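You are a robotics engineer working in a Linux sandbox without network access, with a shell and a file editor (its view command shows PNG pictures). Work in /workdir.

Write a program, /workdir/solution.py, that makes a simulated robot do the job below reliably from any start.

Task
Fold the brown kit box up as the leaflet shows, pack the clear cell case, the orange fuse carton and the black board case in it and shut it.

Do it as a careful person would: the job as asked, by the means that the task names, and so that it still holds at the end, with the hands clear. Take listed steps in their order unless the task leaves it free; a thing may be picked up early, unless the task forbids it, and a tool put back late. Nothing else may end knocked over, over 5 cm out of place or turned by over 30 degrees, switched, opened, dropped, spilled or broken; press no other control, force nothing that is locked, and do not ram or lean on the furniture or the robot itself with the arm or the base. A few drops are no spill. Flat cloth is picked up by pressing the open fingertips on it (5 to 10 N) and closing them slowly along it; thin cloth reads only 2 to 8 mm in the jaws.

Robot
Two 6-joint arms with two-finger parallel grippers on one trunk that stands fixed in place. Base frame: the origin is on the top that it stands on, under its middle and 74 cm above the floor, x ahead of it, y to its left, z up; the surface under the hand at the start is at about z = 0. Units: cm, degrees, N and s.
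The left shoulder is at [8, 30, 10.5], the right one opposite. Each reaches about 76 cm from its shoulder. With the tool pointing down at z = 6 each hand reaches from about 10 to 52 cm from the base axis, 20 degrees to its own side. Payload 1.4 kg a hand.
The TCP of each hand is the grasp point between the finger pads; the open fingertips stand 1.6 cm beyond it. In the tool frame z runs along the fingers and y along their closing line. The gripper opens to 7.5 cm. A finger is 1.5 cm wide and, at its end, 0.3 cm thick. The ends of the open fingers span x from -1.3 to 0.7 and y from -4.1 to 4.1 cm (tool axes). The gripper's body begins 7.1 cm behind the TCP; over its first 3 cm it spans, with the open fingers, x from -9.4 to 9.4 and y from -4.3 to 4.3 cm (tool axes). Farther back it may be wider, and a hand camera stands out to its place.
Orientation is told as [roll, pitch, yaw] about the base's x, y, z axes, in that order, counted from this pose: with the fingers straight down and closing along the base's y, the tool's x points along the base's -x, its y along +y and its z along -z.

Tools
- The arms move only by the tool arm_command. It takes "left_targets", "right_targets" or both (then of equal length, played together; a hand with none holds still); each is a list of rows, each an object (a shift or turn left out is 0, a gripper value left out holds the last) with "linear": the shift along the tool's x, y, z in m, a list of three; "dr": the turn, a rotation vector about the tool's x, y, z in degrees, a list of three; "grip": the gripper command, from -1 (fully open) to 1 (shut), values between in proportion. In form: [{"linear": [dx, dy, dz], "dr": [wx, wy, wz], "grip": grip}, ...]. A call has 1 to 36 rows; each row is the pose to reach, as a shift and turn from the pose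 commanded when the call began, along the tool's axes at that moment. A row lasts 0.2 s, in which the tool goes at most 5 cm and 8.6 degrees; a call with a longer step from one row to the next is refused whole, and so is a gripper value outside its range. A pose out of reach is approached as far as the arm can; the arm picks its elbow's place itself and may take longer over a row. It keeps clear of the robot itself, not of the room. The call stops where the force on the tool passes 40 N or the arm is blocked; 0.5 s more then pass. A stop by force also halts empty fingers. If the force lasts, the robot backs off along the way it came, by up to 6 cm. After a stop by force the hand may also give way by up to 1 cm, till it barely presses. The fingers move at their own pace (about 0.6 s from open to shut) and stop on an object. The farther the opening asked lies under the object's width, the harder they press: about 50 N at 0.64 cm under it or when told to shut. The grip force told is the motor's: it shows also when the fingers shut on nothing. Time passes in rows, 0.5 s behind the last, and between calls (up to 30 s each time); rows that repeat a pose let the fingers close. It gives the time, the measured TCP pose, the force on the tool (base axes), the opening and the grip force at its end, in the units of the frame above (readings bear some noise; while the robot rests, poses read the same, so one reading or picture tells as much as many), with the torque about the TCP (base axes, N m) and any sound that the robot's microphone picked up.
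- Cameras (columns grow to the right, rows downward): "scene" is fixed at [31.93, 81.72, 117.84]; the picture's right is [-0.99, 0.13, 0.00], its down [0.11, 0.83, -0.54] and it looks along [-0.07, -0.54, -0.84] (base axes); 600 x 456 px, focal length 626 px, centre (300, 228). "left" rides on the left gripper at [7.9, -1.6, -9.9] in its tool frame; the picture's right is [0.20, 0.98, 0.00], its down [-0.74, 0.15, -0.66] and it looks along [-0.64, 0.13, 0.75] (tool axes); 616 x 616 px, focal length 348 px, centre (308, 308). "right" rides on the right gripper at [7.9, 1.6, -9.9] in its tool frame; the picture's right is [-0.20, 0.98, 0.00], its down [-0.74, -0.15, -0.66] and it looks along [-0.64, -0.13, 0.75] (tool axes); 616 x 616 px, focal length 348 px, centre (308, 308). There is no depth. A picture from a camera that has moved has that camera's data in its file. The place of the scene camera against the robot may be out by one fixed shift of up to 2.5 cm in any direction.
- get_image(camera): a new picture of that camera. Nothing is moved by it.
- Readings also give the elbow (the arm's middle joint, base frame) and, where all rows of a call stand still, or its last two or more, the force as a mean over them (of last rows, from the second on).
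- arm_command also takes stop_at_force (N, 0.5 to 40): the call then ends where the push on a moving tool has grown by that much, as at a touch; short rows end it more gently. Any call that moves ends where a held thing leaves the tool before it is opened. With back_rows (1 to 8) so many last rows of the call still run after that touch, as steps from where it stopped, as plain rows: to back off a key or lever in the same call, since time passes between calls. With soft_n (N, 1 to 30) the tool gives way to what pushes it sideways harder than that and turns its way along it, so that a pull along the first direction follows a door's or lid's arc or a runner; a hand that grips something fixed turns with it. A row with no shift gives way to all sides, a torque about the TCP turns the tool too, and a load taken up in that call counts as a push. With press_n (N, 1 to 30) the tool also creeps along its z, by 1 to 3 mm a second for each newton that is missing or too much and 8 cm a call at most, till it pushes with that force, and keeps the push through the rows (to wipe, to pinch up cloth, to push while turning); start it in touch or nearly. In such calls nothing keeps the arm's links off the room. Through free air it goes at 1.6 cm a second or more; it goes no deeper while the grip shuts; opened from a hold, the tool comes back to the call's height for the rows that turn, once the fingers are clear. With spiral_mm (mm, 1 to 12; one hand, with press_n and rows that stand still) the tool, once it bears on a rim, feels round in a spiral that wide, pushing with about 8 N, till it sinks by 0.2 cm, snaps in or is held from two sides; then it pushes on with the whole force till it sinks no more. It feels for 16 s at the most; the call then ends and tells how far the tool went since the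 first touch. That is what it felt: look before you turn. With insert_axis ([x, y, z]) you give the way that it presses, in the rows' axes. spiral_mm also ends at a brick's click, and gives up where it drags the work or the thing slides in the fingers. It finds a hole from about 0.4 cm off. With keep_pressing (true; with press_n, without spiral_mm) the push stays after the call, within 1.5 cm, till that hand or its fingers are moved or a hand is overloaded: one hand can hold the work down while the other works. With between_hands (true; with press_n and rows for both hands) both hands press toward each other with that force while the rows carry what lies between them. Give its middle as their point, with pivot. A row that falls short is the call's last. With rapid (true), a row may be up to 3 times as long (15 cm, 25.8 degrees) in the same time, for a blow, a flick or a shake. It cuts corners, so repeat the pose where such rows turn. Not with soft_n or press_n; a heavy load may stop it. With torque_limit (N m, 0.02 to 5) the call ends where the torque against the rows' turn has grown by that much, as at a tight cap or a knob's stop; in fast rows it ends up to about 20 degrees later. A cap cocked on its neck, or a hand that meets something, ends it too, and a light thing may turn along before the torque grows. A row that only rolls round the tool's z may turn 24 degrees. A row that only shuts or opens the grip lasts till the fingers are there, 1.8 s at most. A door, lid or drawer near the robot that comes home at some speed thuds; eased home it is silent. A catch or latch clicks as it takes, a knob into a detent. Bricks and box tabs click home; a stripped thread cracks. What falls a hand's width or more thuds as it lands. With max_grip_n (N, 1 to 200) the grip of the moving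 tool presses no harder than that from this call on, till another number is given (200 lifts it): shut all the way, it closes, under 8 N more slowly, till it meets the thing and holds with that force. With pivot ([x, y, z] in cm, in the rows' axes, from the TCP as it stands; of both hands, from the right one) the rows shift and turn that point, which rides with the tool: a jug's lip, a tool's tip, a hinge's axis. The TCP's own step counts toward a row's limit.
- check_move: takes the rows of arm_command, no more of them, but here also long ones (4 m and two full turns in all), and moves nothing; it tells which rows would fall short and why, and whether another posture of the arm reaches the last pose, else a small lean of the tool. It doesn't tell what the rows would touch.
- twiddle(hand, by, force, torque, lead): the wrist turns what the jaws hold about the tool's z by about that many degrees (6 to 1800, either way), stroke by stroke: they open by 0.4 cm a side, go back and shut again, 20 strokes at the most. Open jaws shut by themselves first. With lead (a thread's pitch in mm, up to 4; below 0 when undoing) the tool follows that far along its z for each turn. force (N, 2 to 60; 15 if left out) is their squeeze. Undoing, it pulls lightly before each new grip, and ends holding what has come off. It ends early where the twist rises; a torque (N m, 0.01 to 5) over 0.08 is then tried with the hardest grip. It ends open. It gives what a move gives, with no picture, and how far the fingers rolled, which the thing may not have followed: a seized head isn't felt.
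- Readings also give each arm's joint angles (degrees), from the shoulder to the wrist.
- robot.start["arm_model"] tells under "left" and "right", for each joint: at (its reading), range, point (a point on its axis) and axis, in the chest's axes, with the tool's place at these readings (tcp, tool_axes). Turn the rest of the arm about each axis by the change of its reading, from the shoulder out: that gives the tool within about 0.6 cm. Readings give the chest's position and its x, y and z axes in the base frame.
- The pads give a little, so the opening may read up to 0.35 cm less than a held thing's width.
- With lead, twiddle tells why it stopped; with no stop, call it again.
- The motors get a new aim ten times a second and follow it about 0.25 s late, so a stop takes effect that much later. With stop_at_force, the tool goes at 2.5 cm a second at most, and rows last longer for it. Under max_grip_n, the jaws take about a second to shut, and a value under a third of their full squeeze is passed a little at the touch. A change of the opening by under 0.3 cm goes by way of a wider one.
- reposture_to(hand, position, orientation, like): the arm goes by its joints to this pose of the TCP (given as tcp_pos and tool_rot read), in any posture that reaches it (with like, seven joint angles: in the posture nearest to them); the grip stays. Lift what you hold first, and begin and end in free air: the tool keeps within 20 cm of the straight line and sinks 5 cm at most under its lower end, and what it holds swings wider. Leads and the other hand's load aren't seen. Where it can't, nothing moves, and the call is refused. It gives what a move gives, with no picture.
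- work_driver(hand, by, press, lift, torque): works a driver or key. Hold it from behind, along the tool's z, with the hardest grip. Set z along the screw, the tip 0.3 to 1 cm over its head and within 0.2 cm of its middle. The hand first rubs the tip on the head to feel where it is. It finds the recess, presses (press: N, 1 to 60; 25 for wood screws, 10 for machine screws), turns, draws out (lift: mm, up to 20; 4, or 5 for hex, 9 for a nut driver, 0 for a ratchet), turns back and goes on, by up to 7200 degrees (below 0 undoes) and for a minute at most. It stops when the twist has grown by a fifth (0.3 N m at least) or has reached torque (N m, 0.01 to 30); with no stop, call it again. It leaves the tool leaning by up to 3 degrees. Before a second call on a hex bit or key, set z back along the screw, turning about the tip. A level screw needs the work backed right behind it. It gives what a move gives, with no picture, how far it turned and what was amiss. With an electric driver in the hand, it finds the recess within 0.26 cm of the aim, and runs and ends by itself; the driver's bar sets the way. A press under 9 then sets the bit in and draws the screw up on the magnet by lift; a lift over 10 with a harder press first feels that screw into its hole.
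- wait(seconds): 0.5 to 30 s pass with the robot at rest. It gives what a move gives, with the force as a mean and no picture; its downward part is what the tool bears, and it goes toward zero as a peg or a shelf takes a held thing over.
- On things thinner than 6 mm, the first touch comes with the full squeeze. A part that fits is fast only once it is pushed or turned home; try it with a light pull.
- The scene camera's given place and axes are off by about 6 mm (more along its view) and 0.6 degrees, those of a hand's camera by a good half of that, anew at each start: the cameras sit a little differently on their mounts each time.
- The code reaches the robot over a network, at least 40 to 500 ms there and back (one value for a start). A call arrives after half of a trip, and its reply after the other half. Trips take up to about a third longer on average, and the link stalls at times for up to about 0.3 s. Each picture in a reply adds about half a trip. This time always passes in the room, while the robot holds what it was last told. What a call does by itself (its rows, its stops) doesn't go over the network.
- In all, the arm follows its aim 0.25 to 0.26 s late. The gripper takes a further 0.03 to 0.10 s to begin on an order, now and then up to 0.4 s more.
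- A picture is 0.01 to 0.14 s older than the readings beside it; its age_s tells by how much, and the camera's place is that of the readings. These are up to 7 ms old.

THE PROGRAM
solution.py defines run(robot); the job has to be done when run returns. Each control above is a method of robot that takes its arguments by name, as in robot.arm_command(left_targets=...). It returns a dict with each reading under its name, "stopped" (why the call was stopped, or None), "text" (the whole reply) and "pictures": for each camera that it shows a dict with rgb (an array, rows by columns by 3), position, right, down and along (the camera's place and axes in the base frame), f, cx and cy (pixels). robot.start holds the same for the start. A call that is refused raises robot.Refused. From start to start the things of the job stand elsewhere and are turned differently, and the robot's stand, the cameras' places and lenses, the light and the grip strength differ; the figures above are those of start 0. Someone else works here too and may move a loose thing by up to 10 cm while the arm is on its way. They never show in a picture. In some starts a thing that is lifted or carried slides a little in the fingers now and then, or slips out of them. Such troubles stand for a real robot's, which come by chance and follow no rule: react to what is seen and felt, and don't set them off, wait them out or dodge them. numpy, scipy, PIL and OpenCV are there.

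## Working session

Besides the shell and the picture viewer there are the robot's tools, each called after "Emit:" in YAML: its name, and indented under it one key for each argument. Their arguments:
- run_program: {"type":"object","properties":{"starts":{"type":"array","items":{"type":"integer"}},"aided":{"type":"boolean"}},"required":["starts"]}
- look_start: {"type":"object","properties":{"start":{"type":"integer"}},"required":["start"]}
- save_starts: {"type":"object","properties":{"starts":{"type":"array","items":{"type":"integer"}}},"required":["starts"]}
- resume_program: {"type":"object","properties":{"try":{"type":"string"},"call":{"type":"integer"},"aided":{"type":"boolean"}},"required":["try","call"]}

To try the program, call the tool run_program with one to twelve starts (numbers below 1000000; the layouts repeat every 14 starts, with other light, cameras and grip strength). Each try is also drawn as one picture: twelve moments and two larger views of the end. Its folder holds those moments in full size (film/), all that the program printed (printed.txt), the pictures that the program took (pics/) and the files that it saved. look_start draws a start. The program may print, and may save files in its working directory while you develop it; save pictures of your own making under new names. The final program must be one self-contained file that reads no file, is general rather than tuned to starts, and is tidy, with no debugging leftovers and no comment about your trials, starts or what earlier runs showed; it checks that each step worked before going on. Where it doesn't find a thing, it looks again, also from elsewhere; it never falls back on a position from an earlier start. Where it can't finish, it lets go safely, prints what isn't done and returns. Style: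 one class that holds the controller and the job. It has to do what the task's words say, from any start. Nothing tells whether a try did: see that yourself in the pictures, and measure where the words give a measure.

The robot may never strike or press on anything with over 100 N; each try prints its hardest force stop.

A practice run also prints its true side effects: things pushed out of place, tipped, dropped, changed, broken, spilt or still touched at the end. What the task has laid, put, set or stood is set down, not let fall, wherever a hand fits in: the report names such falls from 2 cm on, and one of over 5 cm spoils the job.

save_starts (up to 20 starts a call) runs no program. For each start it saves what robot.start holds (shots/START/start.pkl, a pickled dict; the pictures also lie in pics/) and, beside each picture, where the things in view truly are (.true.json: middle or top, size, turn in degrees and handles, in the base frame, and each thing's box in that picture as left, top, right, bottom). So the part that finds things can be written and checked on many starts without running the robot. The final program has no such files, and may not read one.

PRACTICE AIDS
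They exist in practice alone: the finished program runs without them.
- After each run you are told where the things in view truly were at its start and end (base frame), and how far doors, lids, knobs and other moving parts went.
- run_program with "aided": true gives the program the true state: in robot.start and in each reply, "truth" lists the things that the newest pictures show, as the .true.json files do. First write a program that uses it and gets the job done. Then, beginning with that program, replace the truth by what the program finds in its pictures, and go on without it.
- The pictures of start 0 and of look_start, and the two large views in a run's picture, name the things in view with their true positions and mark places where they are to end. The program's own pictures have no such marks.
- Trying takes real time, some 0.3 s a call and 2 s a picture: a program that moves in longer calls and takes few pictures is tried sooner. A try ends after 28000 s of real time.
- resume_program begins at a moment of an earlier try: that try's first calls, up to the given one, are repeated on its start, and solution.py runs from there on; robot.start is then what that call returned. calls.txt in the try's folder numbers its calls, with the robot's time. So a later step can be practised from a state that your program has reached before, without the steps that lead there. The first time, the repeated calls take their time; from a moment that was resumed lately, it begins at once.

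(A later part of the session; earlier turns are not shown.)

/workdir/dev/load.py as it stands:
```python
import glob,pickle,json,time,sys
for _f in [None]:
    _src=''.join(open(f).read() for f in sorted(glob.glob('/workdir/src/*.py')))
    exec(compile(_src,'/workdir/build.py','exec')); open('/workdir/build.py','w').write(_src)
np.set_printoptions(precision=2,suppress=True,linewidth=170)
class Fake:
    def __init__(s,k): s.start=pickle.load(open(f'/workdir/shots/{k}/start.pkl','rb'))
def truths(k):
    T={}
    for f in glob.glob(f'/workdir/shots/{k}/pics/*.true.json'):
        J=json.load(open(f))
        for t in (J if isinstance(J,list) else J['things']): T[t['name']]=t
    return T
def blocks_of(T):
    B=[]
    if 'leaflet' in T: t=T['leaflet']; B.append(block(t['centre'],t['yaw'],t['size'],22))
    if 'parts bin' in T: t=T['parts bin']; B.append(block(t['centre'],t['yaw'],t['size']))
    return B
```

```bash
cd /workdir; cat /tmp/c3.py; ls /tmp/*.py
```

```text
exec(open('/workdir/dev/load.py').read())
for k in list(range(28))+[36,37,38,51,52,66]:
    g=BoxPacker(Fake(k)); s=g.readings; T=truths(k); t0=time.time()
    V={c:g.snap(c,s['pictures'][c]) for c in ('scene','left','right')}
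    old=g.search_box; keep=[]
    g.search_box=lambda *a:(keep.append(old(*a)),keep[-1])[1]
    ok=g.discover_box(V['scene']); b=T.get('brown kit box'); tp=vec(*b['centre'][:2],b['yaw']+90) if b else np.zeros(3)
    print(k,ok,wrap(g.pose-tp),[(int(f.right),int(f.wrong)) for f in keep[0]],round(time.time()-t0,1))
/tmp/a.py
/tmp/c.py
/tmp/c1.py
/tmp/c2.py
/tmp/c3.py
/tmp/c4.py
/tmp/c5.py
/tmp/c6.py
/tmp/c7.py
/tmp/c8.py
/tmp/d.py
/tmp/lt.py
/tmp/q.py
/tmp/s.py
/tmp/s1.py
/tmp/s2.py
/tmp/s3.py
/tmp/scan.py
/tmp/scan10.py
/tmp/scan11.py
/tmp/scan12.py
/tmp/scan8.py
/tmp/scan9.py
/tmp/sh.py
/tmp/sh2.py
/tmp/show.py
/tmp/st.py
/tmp/t.py
/tmp/tri.py
/tmp/w.py
```

```bash
cd /workdir; cat /tmp/c4.py /tmp/c7.py /tmp/c8.py; ls; ls start0/pics; ls -d runs* tries* 2>/dev/null | head
```

```text
exec(open('/workdir/dev/load.py').read())
def run(order,verbose=False):
    g=BoxPacker(Fake(9)); s=g.readings; g.discover_box(g.snap('scene',s['pictures']['scene'])); 
    for h,k in order:
        P=pickle.load(open(f'/workdir/runs/004_start9/c_{h}{k:02d}.pkl','rb')); g.readings=P['o']; t=time.time(); v=g.snap(h,P)
        old=g.fit_box; keep=[]; g.fit_box=lambda *a:(keep.append(old(*a)),keep[-1])[1]
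        p0=g.pose; ok=g.see_box(v); g.fit_box=old
        if verbose: print(h,k,ok,[(int(f.right),int(f.wrong)) for f in keep],g.pose,g.pose-p0,round(time.time()-t,2))
    return g
rs=np.random.RandomState(0)
W=[Way(vec(rs.uniform(18,32),rs.uniform(-22,-2),.5),leaning(rs.uniform(0,360),rs.uniform(0,25),rs.uniform(0,360))) for _ in range(300)]
def tips(g,h,q):
    R,t=frame_of(g.pose); tcp,ax=g.tool(h,q); return (tcp+ax@TIP-t)@R
ref=run([(h,k) for k in range(22) for h in HANDS][:8],True); ref=run([(h,k) for k in range(22) for h in HANDS])
for h in HANDS: print(ref.errors[h])
print(ref.errors['scene'],ref.pose,ref.state[SLOTS['folds']])
Q={}
for h in HANDS:
    r=stacked(W); q,_=ref.angles(h,r.tip,r.axes); Q[h]=q[ref.rate(h,r)[0]>0]
    c=BoxPacker(Fake(9)); c.pose=vec(20.88,-14.1,229); x=pickle.load(open(f'/workdir/dev/cal9_{h}.pkl','rb'))['x']; e=c.errors[h]; e[:]=0
    e[:6]=x[:6]; e[6:12]=x[12:18]; e[12:15]=x[30:33]; e[15:18]=x[33:36]/5; e[18:21]=x[24:27]
    d=tips(c,h,Q[h])-tips(ref,h,Q[h]); print('cal9',h,len(d),d.mean(0),d.std(0))
for n in (2,4,6,8):
  for rep in range(2):
    g=run([(h,k) for h in HANDS for k in rs.permutation(22)[:n]])
    print(n,*[np.sqrt(((tips(g,h,Q[h])-tips(ref,h,Q[h]))**2).mean(0)) for h in HANDS])
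exec(open('/tmp/c4.py').read().split("ref=run(")[0])
ref=run([(h,k) for k in range(22) for h in HANDS]); Q={}
for h in HANDS:
    r=stacked(W); q,_=ref.angles(h,r.tip,r.axes); Q[h]=q[ref.rate(h,r)[0]>0]
errs=[]
for rep in range(24):
    o=[(h,k) for h in HANDS for k in rs.permutation(22)[:6]]; g=run(o)
    e=np.r_[tuple(np.sqrt(((tips(g,h,Q[h])-tips(ref,h,Q[h]))**2).mean(0)) for h in HANDS)]; errs.append(e)
    if e.max()>.33: print(e); run(o,True)
print(np.mean(errs,0))
exec(open('/workdir/dev/load.py').read())
ims=[]; L={}
for k in list(range(28))+[36,37,38,51,52,66]:
    g=BoxPacker(Fake(k)); s=g.readings; T=truths(k%14); t0=time.time()
    V={c:g.snap(c,s['pictures'][c]) for c in ('scene','left','right')}
    g.discover_box(V['scene']); b=T['brown kit box']; d=vec(*b['centre'][:2],0)-g.pose*vec(1,1,0); g.errors['scene'][3:]+=d; g.pose=g.pose+d
    g.remember(V['scene']); p=g.find_leaflet(); g.map_table(); t=T.get('leaflet') or truths(k).get('leaflet')
    c=None if p is None else p+9.65*heading(p[2]+90); L.setdefault(k%14,[]).append(c)
    I=[]
    for n in ITEMS:
        sh,ip=g.see_item(n,V['scene']); I.append(f'{sh:.2f}'+(str(np.round(np.r_[ip[:2]-T[n]['centre'][:2],(ip[2]-T[n]['yaw'])%180-90],1)) if sh and n in T else ''))
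    print(k,*I,c-vec(*t['centre'][:2],t['yaw']) if t and c is not None else c,len(g.blocks),round(time.time()-t0,1))
    if k<14 or k in (16,19,23,25):
        im=np.zeros(GROUND.shape,np.uint8); im[g.table>0]=80; im[g.on_ground(g.views[0])==TABLE]+=np.uint8([120,40,0])
        for i,(n,o) in enumerate(g.blocks): im[((GROUND+Z*.5)@n.T-o).max(-1)<0,2 if i!=1 else 1]=255 if i!=1 else 150
        for p in ((0,0),(6,30),(6,-30)): cv2.circle(im,(p[1]+75,p[0]+35),4,(255,255,255),-1)
        ims.append(cv2.resize(im[::-1,::-1],None,fx=1.8,fy=1.8,interpolation=cv2.INTER_NEAREST))
cv2.imwrite('/tmp/c1.png',np.vstack([np.hstack(ims[i:i+6]) for i in (0,6,12)])); pickle.dump(L,open('/workdir/dev/leaflets2.pkl','wb'))
build.py
dev
exp
pics
runs
shots
solution.py
src
start0
tab.py
000_left.json
000_left.png
000_right.json
000_right.png
000_scene.json
000_scene.png
runs
```

View /workdir/start0/pics/000_scene.png

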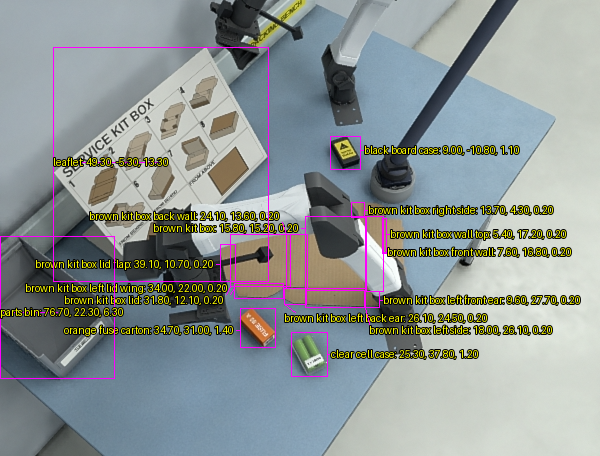

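```bash
cd /workdir; grep -h '!' runs/*/log.txt | sed 's/^#[0-9]* t[0-9]* *//' | cut -c1-330 | sort | uniq -c | sort -rn | awk 'NR<=400' | grep -iE 'click|left the|thud|block|40 N|force' | awk '{k=substr($0,9,40); if(!(k in s)){s[k]=1; print}}' | head -20; ls runs/028*/ runs/029*/ | head -30; grep -n "prise" exp/*.py | head -20
```

```text
      2 ! stopped in row 12 (right hand): the arm was blocked (hand on something outside); the commanded pose is now the measured one ['stops so far: 1', 'stopped in row 12 (right hand): the arm was blocked (hand on something outside); the commanded pose is now the measured one']
      1 ! stopped in row 7 (left hand): the force on the tool passed its limit at 40 N (the readings are from after the stop); the commanded pose is now the measured one ['stops so far: 1, the hardest at 40 N', 'stopped in row 7 (left hand): the force on the tool passed its limit at 40 N (the readings are from after the stop); the comma
      1 ! stopped in row 33 (right hand): the force on the tool passed its limit at 40 N (the readings are from after the stop); the commanded pose is now the measured one ['stops so far: 1, the hardest at 40 N', 'stopped in row 33 (right hand): the force on the tool passed its limit at 40 N (the readings are from after the stop); the c
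      1 ! stopped in row 3 (right hand): the held thing left the tool; the commanded pose is now the measured one ['stopped in row 3 (right hand): the held thing left the tool; the commanded pose is now the measured one']
      1 ! stopped in row 2 (right hand): the held thing left the tool; the commanded pose is now the measured one ['stopped in row 2 (right hand): the held thing left the tool; the commanded pose is now the measured one']
      1 ! stopped in row 2 (right hand): the force on the tool passed its limit at 40 N (the readings are from after the stop); the commanded pose is now the measured one ['stops so far: 1, the hardest at 40 N', 'stopped in row 2 (right hand): the force on the tool passed its limit at 40 N (the readings are from after the stop); the com
      1 ! stopped in row 13 (right hand): the arm was blocked (hand on something outside); the commanded pose is now the measured one ['stops so far: 1', 'stopped in row 13 (right hand): the arm was blocked (hand on something outside); the commanded pose is now the measured one']
      1 ! stopped in row 12 (right hand): the held thing left the tool; the commanded pose is now the measured one ['stopped in row 12 (right hand): the held thing left the tool; the commanded pose is now the measured one']
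      1 ! stopped in row 1 (right hand): the held thing left the tool; the commanded pose is now the measured one ['stopped in row 1 (right hand): the held thing left the tool; the commanded pose is now the measured one']
      1 ! None ['heard: thud, thud']
      1 ! None ['heard: thud']
      1 ! None ['heard: click, click']
runs/028_start9/:
calls.txt
film
film.png
log.txt
pics
printed.txt
solution.py

runs/029_start9/:
calls.txt
film
film.png
log.txt
pics
printed.txt
solution.py
exp/e12.py:7:        h,o,S=g.take(step); g.prise(h,S); g.crease(h,S,8,18); g.done(h,**{step:92})
exp/e2.py:8:        h,o,S=g.take(step); g.prise(h,o,S); g.crease(h,S,10); g.done(h,**{step:80})
exp/e4.py:6:        h,o,S=g.take(step); g.prise(h,o,S); g.crease(h,S,9); g.done(h,**{step:80})
exp/e5.py:8:    h,o,S=g.take('front'); g.prise(h,o,S,0); g.pause(4); g.st('held',h); g.work({h:S['let go']},1.5); g.st('let go',h)
```

```bash
cd /workdir; cut -c1-170 runs/028*/log.txt | head -50; echo; cut -c1-170 runs/029*/log.txt | head -24; grep -v '^$' runs/056*/log.txt | tail -22 | cut -c1-200
```

```text
#26 t83 slide right [ 0.  11.   0.3] [ 0.  0. -1.] 29
#30 t99 found right wanted [  23.2   -7.4 -135.9] is [  22.6   -9.7 -129. ]
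#31 t102 found right wanted [  22.6   -9.7 -129. ] is [  22.6   -9.7 -129. ]
#31 t102 slide right [ 0.  11.   0.3] [ 0.  0. -1.] 22
#34 t108 found right wanted [  26.4   -3.9 -135.3] is [  25.6   -5.7 -128. ]
#35 t110 found right wanted [  25.6   -5.7 -128. ] is [  25.6   -5.7 -128. ]
#35 t110 slide right [8.3 0.  0.3] [ 0.  0. -1.] 25
#38 t120 found right wanted [  27.6    1.2 -127.9] is [  27.    -1.1 -128. ]
#39 t122 found right wanted [  27.    -1.1 -128. ] is [  27.    -1.1 -128. ]
#39 t122 slide right [8.3 0.  0.3] [ 0.  0. -1.] 23
#42 t129 found right wanted [  28.5    5.4 -134.6] is [  27.7    3.3 -132. ]
#43 t131 found right wanted [  27.7    3.3 -132. ] is [  27.7    3.4 -132. ]
#43 t131 slide left [8.3 0.  0.3] [ 0.  0. -1.] 19
#47 t144 found left wanted [  28.6    9.3 -147.3] is [  27.9    8.1 -140. ]
#48 t147 found left wanted [  27.9    8.1 -140. ] is [  27.9    8.1 -140. ]
#48 t147 slide left [8.3 0.  0.3] [ 0.  0. -1.] 16
#51 t154 found left wanted [  30.2   14.3 -153.8] is [  29.5   13.2 -146. ]
#52 t156 found left wanted [  29.5   13.2 -146. ] is [  29.5   13.2 -147. ]
#52 t156 slide left [8.3 0.  0.3] [ 0.  0. -1.] 11
#55 t163 found left wanted [  28.7   14.6 -170.7] is [  28.7   15.5 -153. ]
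#56 t165 found left wanted [  28.7   15.5 -153. ] is [  28.7   15.5 -153. ]
#56 t165 slide left [ 0.  11.   0.3] [ 0.  0. -1.] 11
#59 t175 found left wanted [  26.2   18.  -172.6] is [  26.5   17.5 -168. ]
#60 t178 found left wanted [  24.   12. -195.] is [ 23.9  13.  175. ]
#61 t180 found left wanted [ 23.9  13.  175. ] is [ 23.9  13.  175. ]
#61 t180 slide left [ 0.  11.   0.3] [ 0.  0. -1.] 4
#64 t186 found left wanted [ 24.  12. 165.] is [ 23.7  12.4 169. ]
#65 t189 found left wanted [ 23.7  12.4 169. ] is [ 23.7  12.3 169. ]
#65 t189 slide left [ 0.  11.   0.3] [ 0.  0. -1.] 2
#68 t194 found left wanted [ 24.  12. 165.] is [ 23.7  12.3 169. ]
#69 t196 found left wanted [ 23.7  12.3 169. ] is [ 23.7  12.3 169. ]
#69 t196 slide left [ 0.  11.   0.3] [ 0.  0. -1.] 2
#72 t202 found left wanted [ 24.  12. 165.] is [ 23.8  12.3 168. ]
#73 t204 found left wanted [ 23.8  12.3 168. ] is [ 23.7  12.3 168. ]
#73 t204 PLAN left side 1.9 right (array([ 1. , -5.5,  0.3]), array([ 0.3, -0. , -1. ])) 1
#75 t212 hold l [ 0.7 -5.3 -0.1] e[-0.3  0.2 -0.4] F[-1.  0. 27.] w0.0 | LBE=1 LW=1 box[ 23.7  12.3 168. ]
#78 t222 bite r [ 3.7 10.5  0.3] e[ 0.7 -0.3 -0. ] F[ 2. 24.  4.] w4.7 | LBE=1 LW=1 box[ 23.7  12.3 168. ]
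#79 t228 lift r [ 3.8 10.1  1.9] e[ 0.8 -0.3 -0.2] F[ 2. 18. -1.] w4.7 | LS=23 LBE=1 LW=1 box[ 23.7  12.4 168. ]
#80 t232 held r [ 3.8 10.   1.9] e[ 0.8 -0.4 -0.2] F[ 1. 17. -1.] w4.7 | LS=23 LBE=1 LW=1 box[ 23.7  12.5 168. ]
#81 t235 let go r [ 3.3 11.5  0.8] e[ 0.3 -0.3  0.2] F[0. 1. 3.] w4.5 | LS=8 LBE=1 LW=1 box[ 23.7  12.5 168. ]
#82 t240 sweep r [3.5 4.3 3.1] e[ 0.5 -0.7  0.3] F[-0. 15.  2.] w4.5 | LS=136 LFE=-3 LBE=-3 LW=1 box[ 23.7  12.5 168. ]
#84 t254 back r [3.  9.3 7.7] e[-0.   0.2 -0.4] F[ 1.  1. -3.] w4.5 | LS=82 LFE=-1 LBE=-1 LW=1 box[ 23.7  12.5 168. ]
#88 t265 DONE LS=82 LFE=-1 LBE=-1 LW=1 box[ 23.7  12.5 168. ]
#88 t265 PLAN right side 1.0 left (array([-2. ,  5.5,  0.3]), array([ 0.2, -0.1, -1. ])) 1
#91 t278 hold r [-2.   5.6 -0.1] e[-0.   0.1 -0.4] F[-1.  1. 27.] w0.0 | LS=82 LFE=-1 LBE=-1 LW=1 box[ 23.7  12.5 168. ]
#94 t285 bite l [  0.1 -10.2   0.2] e[ 0.1  0.6 -0.1] F[ -1. -16.   7.] w4.6 | LS=82 LFE=-1 LBE=-1 LW=1 box[ 23.7  12.5 168. ]
#95 t290 lift l [ 0.5 -4.4  3.3] e[0.5 6.  1.1] F[ 0. -1. -2.] w4.4 | LS=82 LFE=-1 LBE=-1 LW=1 RS=4 box[ 23.7  12.5 168. ]
#96 t295 held l [ 0.5 -4.3  3.3] e[0.5 6.  1.2] F[-1. -1. -3.] w4.4 | LS=82 LFE=-1 LBE=-1 LW=1 RS=4 box[ 23.7  12.5 168. ]
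#97 t297 let go l [  0.1 -11.6   0.6] e[ 0.1  0.2 -0. ] F[-2.  1.  3.] w4.4 | LS=82 LFE=-1 LBE=-1 LW=1 RS=4 box[ 23.7  12.5 168. ]
#98 t303 sweep l [-0.2 -3.2  2.9] e[-0.2  1.9  0.1] F[ 0. -2.  3.] w4.4 | LS=82 LFE=-1 LBE=-1 LW=1 RS=4 box[ 23.7  12.5 168. ]

#5 t274 PLAN right side 1.6 left (array([0. , 3. , 0.3]), array([-0.2, -0.4, -0.9])) 1
#7 t285 hold r [ 0.1  3.9 -0.8] e[ 0.1  0.9 -1.1] F[-1. -2. 26.] w0.0 | LS=82 LBE=-1 LFE=-1 LW=1 box[ 23.7  12.5 168. ]
#10 t291 bite l [  0.1 -10.2   0.3] e[ 0.1  0.6 -0. ] F[ -3. -16.   4.] w4.6 | LS=82 LBE=-1 LFE=-1 LW=1 box[ 23.7  12.5 168. ]
#11 t295 lift l [ 0.5 -4.8  3.1] e[0.5 5.6 1.1] F[-1. -1. -2.] w4.4 | RS=4 LS=82 LBE=-1 LFE=-1 LW=1 box[ 23.7  12.5 168. ]
#12 t297 let go l [  0.  -11.5   2.6] e[0.  0.2 0. ] F[ 4.  1. -3.] w4.4 | RS=4 LS=82 LBE=-1 LFE=-1 LW=1 box[ 23.7  12.5 168. ]
#14 t300 bite l [ -0.  -10.2   0.3] e[-0.   0.6 -0. ] F[ -6. -15.   8.] w4.6 | RS=4 LS=82 LBE=-1 LFE=-1 LW=1 box[ 23.7  12.5 168. ]
#15 t304 lift l [-0.  -9.6  2.2] e[-0.   0.8  0.3] F[  3. -15.   0.] w4.5 | RS=34 LS=82 LBE=-1 LFE=-1 LW=1 box[ 23.7  12.5 168. ]
#16 t308 sweep l [ 0.  -4.5  2.8] e[0.  0.6 0.1] F[ 2. -4.  4.] w4.5 | RS=135 RFE=-1 LS=82 LBE=-1 LFE=-1 LW=1 box[ 23.7  12.5 168. ]
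#18 t321 back l [ 0.1 -9.2  8. ] e[ 0.1 -0.  -0. ] F[-0.  1. -5.] w4.4 | RS=80 RFE=-1 LS=82 LBE=-1 LFE=-1 LW=1 box[ 23.7  12.5 168. ]
#22 t328 DONE RS=80 RFE=-1 LS=82 LBE=-1 LFE=-1 LW=1 box[ 23.7  12.5 168. ]
#22 t328 PLAN left front ear 1.9 right (array([ 3. , -4. ,  0.3]), array([ 0. ,  0.3, -1. ])) 0
#25 t342 hold l [ 3.2 -4.2 -0. ] e[ 0.2 -0.2 -0.3] F[-1. -0. 20.] w0.0 | RS=80 RFE=-1 LS=82 LBE=-1 LFE=-1 LW=1 box[ 23.7  12.5 168. ]
#28 t353 sweep r [-1.9  8.8  1.7] e[ 2.   1.9 -0.3] F[-5. -7.  0.] w0.0 | RS=80 RFE=-1 LS=69 LBE=-1 LFE=172 LW=1 box[ 23.7  12.5 168. ]
#30 t363 back r [-7.9  6.8  6.7] e[ 0.3 -0.  -0.3] F[ 4.  6. -4.] w0.0 | RS=80 RFE=-1 LS=69 LBE=-1 LFE=102 LW=1 box[ 23.7  12.5 168. ]
#34 t372 DONE RS=80 RFE=-1 LS=69 LBE=-1 LFE=102 LW=1 box[ 23.7  12.5 168. ]
#34 t372 PLAN left back ear 1.8 right (array([-3. , -4. ,  0.3]), array([ 0.2,  0.1, -1. ])) 0
#36 t378 hold l [-3.2 -4.  -0.1] e[-0.2 -0.  -0.4] F[ 2. -1. 22.] w0.0 | RS=80 RFE=-1 LS=69 LBE=-1 LFE=102 LW=1 box[ 23.7  12.5 168. ]
#39 t393 sweep r [2.4 8.8 1.9] e[-1.5  1.9 -0.1] F[-0. -6.  0.] w0.0 | RS=80 RFE=-1 LS=74 LBE=172 LFE=102 LW=1 box[ 23.7  12.5 168. ]
#41 t403 back r [8.  6.9 6.6] e[-0.1  0.1 -0.4] F[-1.  4. -4.] w0.0 | RS=80 RFE=-1 LS=73 LBE=102 LFE=102 LW=1 box[ 23.7  12.5 168. ]
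#45 t415 DONE RS=80 RFE=-1 LS=73 LBE=102 LFE=102 LW=1 box[ 23.7  12.5 168. ]
#45 t415 slide left [ 0.  -9.3  1.7] [ 0.  0. -1.] 17
#48 t424 found left wanted [ 23.5  12.6 143.6] is [ 23.9  12.6 144. ]
#49 t426 found left wanted [ 22.6  13.2 119.2] is [ 22.8  13.2 120. ]
#50 t428 found left wanted [21.3 14.6 94.9] is [21.5 14.6 95. ]
#27 t791 roll 0 r [-6.1 -0.7  1.9] e[-0.  -0.1  0.8] F[-4.  3.  8.] w0.8 | inner=108 rim=73 box[21.2  3.9 89. ]
#27 t791       [89.8, 72.6, 107.7] [[-5.8, -0.0, 4.3], [-5.8, -0.0, 1.2]]
#27 t791    tilt 0.30056027936984675
#28 t792 roll 7 r [-6.1 -0.7  1.8] e[ 0.1 -0.1  0.6] F[-8.  3.  6.] w1.0 | inner=102 rim=79 box[21.2  3.9 89. ]
#28 t792       [90.7, 79.1, 101.5] [[-5.7, 0.0, 4.2], [-5.7, 0.0, 1.1]]
#28 t792    tilt -6.101143778377482
#29 t793     ! None ['heard: click, click']
#29 t793 roll 14 r [-6.1 -0.7  2. ] e[ 0.1 -0.1  0.7] F[-11.   3.   6.] w1.2 |  box[21.2  3.9 89. ] tilt1 z0.2
#29 t793       [90.7, 80.6, 100.1] [[-5.6, 0.0, 4.3], [-5.7, 0.0, 1.3]]
#29 t793    tilt -12.3541947191866
#30 t794 roll 20 r [-6.1 -0.7  2.2] e[ 0.2 -0.1  0.8] F[-8. -1.  7.] w1.3 | back=3 inner=99 rim=82 box[21.2  3.9 89. ] tilt3 z0.4
#30 t794       [90.7, 82.2, 98.6] [[-5.5, -0.1, 4.6], [-5.7, -0.1, 1.6]]
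#30 t794    tilt -18.12369064112979
#31 t796 roll 26 r [-6.1 -0.6  2.5] e[ 0.2 -0.   1. ] F[-11.   3.   7.] w1.5 |  box[21.2  3.9 89. ] tilt4 z0.6
#31 t796       [90.7, 83.1, 97.6] [[-5.4, -0.09, 4.9], [-5.7, -0.1, 1.9]]
#31 t796    tilt -23.48778804338825
#32 t800 waited r [-6.1 -0.6  2.5] e[ 0.2 -0.   1. ] F[-11.   2.   7.] w1.5 |  box[21.3  3.9 89. ] tilt4 z0.6
#32 t800       [90.7, 83.1, 97.6] [[-5.4, 0.01, 4.9], [-5.7, 0.0, 1.9]]
#33 t801 open r [-6.5 -0.7  1.5] e[ 0.  -0.1 -0. ] F[ 5. -3.  0.] w3.0 | back=1 inner=96 box[21.2  4.  89. ]
#33 t801       [89.3, 82.8, 96.1] [[-5.8, -0.1, 4.1], [-5.7, -0.1, 1.1]]
#34 t804 open r [-6.5 -0.7  1.5] e[-0.  -0.1 -0. ] F[ 5. -2.  1.] w3.0 |  box[21.2  4.  89. ]
#34 t804       [89.3, 82.8, 96.1] [[-5.8, -0.1, 4.1], [-5.7, -0.1, 1.1]]
```

```bash
cd /workdir; grep -n -A14 "^def prise_ways" runs/029*/solution.py; grep -n -A22 "def prise(" runs/029*/solution.py; grep -n -A8 "^def crease_ways" runs/029*/solution.py | head -12; grep -v '^$' runs/073*/log.txt | tail -26 | cut -c1-220
```

```text
298:def prise_ways(hinge, push, length, squeeze, finger):
299-    """Raises a flat panel a little, by the friction of a finger that is pushed hard against its edge."""
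300-    def at(angle, radius, height, force=0 * Z):
301-        return pad(arc(hinge, push, angle, radius) + Z * height, push, finger, 7, 4.5, force)
302-
303-    lift = [at(a, length, -.12, -squeeze * arc(0, push, a, 1) + (1.2 + min(4.5, .3 * a)) * normal(push, a))
304-            for a in (5, 10, 15, 20, 25)]
305-    return {'down': [at(0, length + 1.4, 3), at(0, length + 1.1, .5), at(0, length + .9, -.15, -6 * Z)],
306-            'bite': [at(0, length, -.15, squeeze * push - 6 * Z)],
307-            'lift': [at(0, length, -.15, squeeze * push)] + lift,
308-            'let go': [at(25, length, -.1), at(25, length + 1.4, -.1)]}
309-
310-
311-def crease_ways(hinge, push, length, angle, finger, rest):
312-    """Sweeps a panel that stands a little off the table over to an angle, and follows it back to its rest."""
935:    def prise(s,h,o,S,need=1):
936-        for k in range(5):
937-            s.work({h:S['down']},1.5); s.work({h:S['bite'],o:[s.hold]},.5); s.st('bite',h)
938-            if not s.slipped(h):
939-                s.work({h:S['lift']},.2 if k else .12); s.st('lift',h)
940-                if not s.slipped(h):
941-                    if k>=need: return True
942-                    s.pause(2.5)
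943-            s.work({h:S['let go']},1.5); s.st('let go',h)
944-        raise Trouble('prise')
945-    def crease(s,h,S,t):
946-        o=OTHER[h]
947-        s.work({h:S['sweep'],o:[s.hold._replace(force=s.hold.force*Z)]},.5); s.st('sweep',h); s.pause(t); s.work({h:S['back']},1); s.st('back',h)
948-def guarded(f):
949-    def run(robot):
950-        try: f(robot)
951-        except Trouble as e: print('TROUBLE',e); open('log.txt','a').write(f'TROUBLE {e}\n')
952-    return run
953-@guarded
954-def run(robot):
955-    g=Dev(robot); g.begin()
956-    if DRY: g.pose=vec(23.7,12.5,168); g.folds={'left side':82}; g.items={}
957-    for step in ('right side',):
311:def crease_ways(hinge, push, length, angle, finger, rest):
312-    """Sweeps a panel that stands a little off the table over to an angle, and follows it back to its rest."""
313-    def at(a, force=0 * Z, clear=0.):
314-        point = arc(hinge, push, a, length - 1) - .15 * normal(push, a)
315-        if a < 88:
316-            point = arc(hinge, push, a, length) - Z - .15 * push
317-        return pad(point - clear * push, push, finger, 10, 4.5, force)
318-
319-    sweep = [at(45, 9 * push + Z)] + [at(a, 4.5 * normal(push, a) + 1.5 * push) for a in (*np.arange(60, angle - 5, 15), angle)]
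#6 t1344 PLAN shut 0.3 right [17.3 -4.5 13.1] 1 hold [-2.5  6.   2.6] [ 0.4 -0.2 -0.9]
#8 t1354 hold l [-2.7  6.1  2.6] e[-0.2  0.1  0. ] F[ 4.  3. 13.] w0.0 | LW=103 RW=98 flap=66 LS=90 RS=89 front=89 rim=84 inner=95 LFE=90 LBE=92 RFE=90 RBE=90 back=46 box[23.9 -5.9 59. ]
#12 t1366 drawn r [-3.3 -4.5 10.1] e[-0.2  0.  -0.7] F[-2.  2. -1.] w6.9 l [-2.7  6.1  2.6] e[-0.2  0.1  0. ] F[ 3.  0. 14.] w0.0 | back=91 lid=43 box[23.9 -5.9 59. ]
#14 t1368 left r [-3.4 -4.5 10. ] e[-0.3  0.  -0.7] F[-2.  2. -1.] w6.9 |  box[23.9 -6.  58. ]
#20 t1379 swung r [-5.  -4.6  9.1] e[ 0.2 -0.1 -0.4] F[-6.  3. -2.] w6.8 | lid=59 box[23.9 -6.1 58. ]
#22 t1386 stopper l [ 7.1 -4.5  2.1] e[0. 0. 0.] F[ 2. 10. -0.] w0.0 |  box[23.9 -6.1 58. ]
#24 t1388 cradle r [-3.5 -4.7  8.7] e[ 0.1 -0.2 -0.2] F[2. 0. 2.] w3.7 | flap=77 box[23.9 -6.  58. ]
#26 t1390 tuck 0 r [-2.6 -4.7  8.7] e[ 0.9 -0.2  0.2] F[-2. -0.  2.] w3.2 l [ 6.5 -4.5  2.2] e[-0.6  0.   0.2] F[ 4.  3. -1.] w0.0 | flap=107 back=88 box[23.9 -6.1 58. ]
#28 t1392 tuck 1 r [-2.3 -4.7  8.5] e[ 1.2 -0.2  0.4] F[-2. -0.  0.] w2.6 l [ 6.4 -4.5  2.2] e[-0.7  0.   0.2] F[ 3.  8. -2.] w0.0 | flap=130 box[23.9 -6.2 58. ]
#30 t1393     ! stopped in row 1 (right hand): the held thing left the tool; the commanded pose is now the measured one ['stopped in row 1 (right hand): the held thing left the tool; the commanded pose is now the measure
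#31 t1393 tuck 2 r [-2.2 -4.8  8.5] e[0. 0. 0.] F[-2.  0. -0.] w2.8 l [ 6.7 -4.4  2.2] e[0. 0. 0.] F[-0. -1.  0.] w0.0 | lid=57 box[23.8 -6.2 58. ]
#33 t1396 tuck 3 r [-2.8 -4.9  6.9] e[ 1.4 -0.4  0.7] F[ 0. -0.  2.] w2.8 l [ 6.2 -4.4  2.3] e[-0.8  0.1  0.2] F[ 3. -1.  2.] w0.0 | flap=134 back=90 lid=67 box[23.8 -6.2 58. ]
#35 t1397 tuck 4 r [-2.9 -4.9  6.3] e[ 1.4 -0.4  0.9] F[ 0. -1.  4.] w2.8 l [ 6.2 -4.4  2.3] e[-0.9  0.1  0.2] F[ 3. -2.  3.] w0.0 | lid=70 box[23.8 -6.2 58. ]
#38 t1400 tuck 5 r [-4.5 -4.8  4.9] e[ 0.3 -0.3 -0.3] F[ 1. -2.  1.] w3.6 l [ 6.8 -4.5  2.1] e[-0.3 -0.   0.1] F[-0.  6.  0.] w0.0 | flap=96 lid=81 box[23.7 -6.4 57. ]
#40 t1402 tuck 6 r [-5.  -4.7  5.1] e[ 0.3 -0.2 -0.3] F[-4.  1.  0.] w4.4 l [ 6.8 -4.5  2.1] e[-0.3 -0.   0.1] F[ 1.  5. -0.] w0.0 | flap=94 lid=83 box[23.6 -6.6 57. ]
#43 t1403 tuck 7 r [-5.2 -4.7  4.4] e[ 0.2 -0.2 -0.7] F[-6.  3. -2.] w4.4 l [ 6.8 -4.5  2.1] e[-0.3 -0.   0.1] F[ 1.  5. -0.] w0.0 | flap=92 lid=89 box[23.6 -6.6 57. ]
#45 t1405 tuck 8 r [-5.1 -4.7  4. ] e[ 0.3 -0.2 -0.5] F[-4.  2.  4.] w4.4 l [ 6.8 -4.6  2.1] e[-0.3 -0.1  0.1] F[1. 5. 0.] w0.0 | flap=88 lid=93 box[23.6 -6.6 57. ]
#50 t1414 off r [-5.5 -4.6  8.8] e[-0.1 -0.1 -0.2] F[ 2.  1. -4.] w4.4 | LBE=89 back=87 box[23.6 -6.6 57. ]
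#54 t1432 end |  box[23.6 -6.6 57. ]
```

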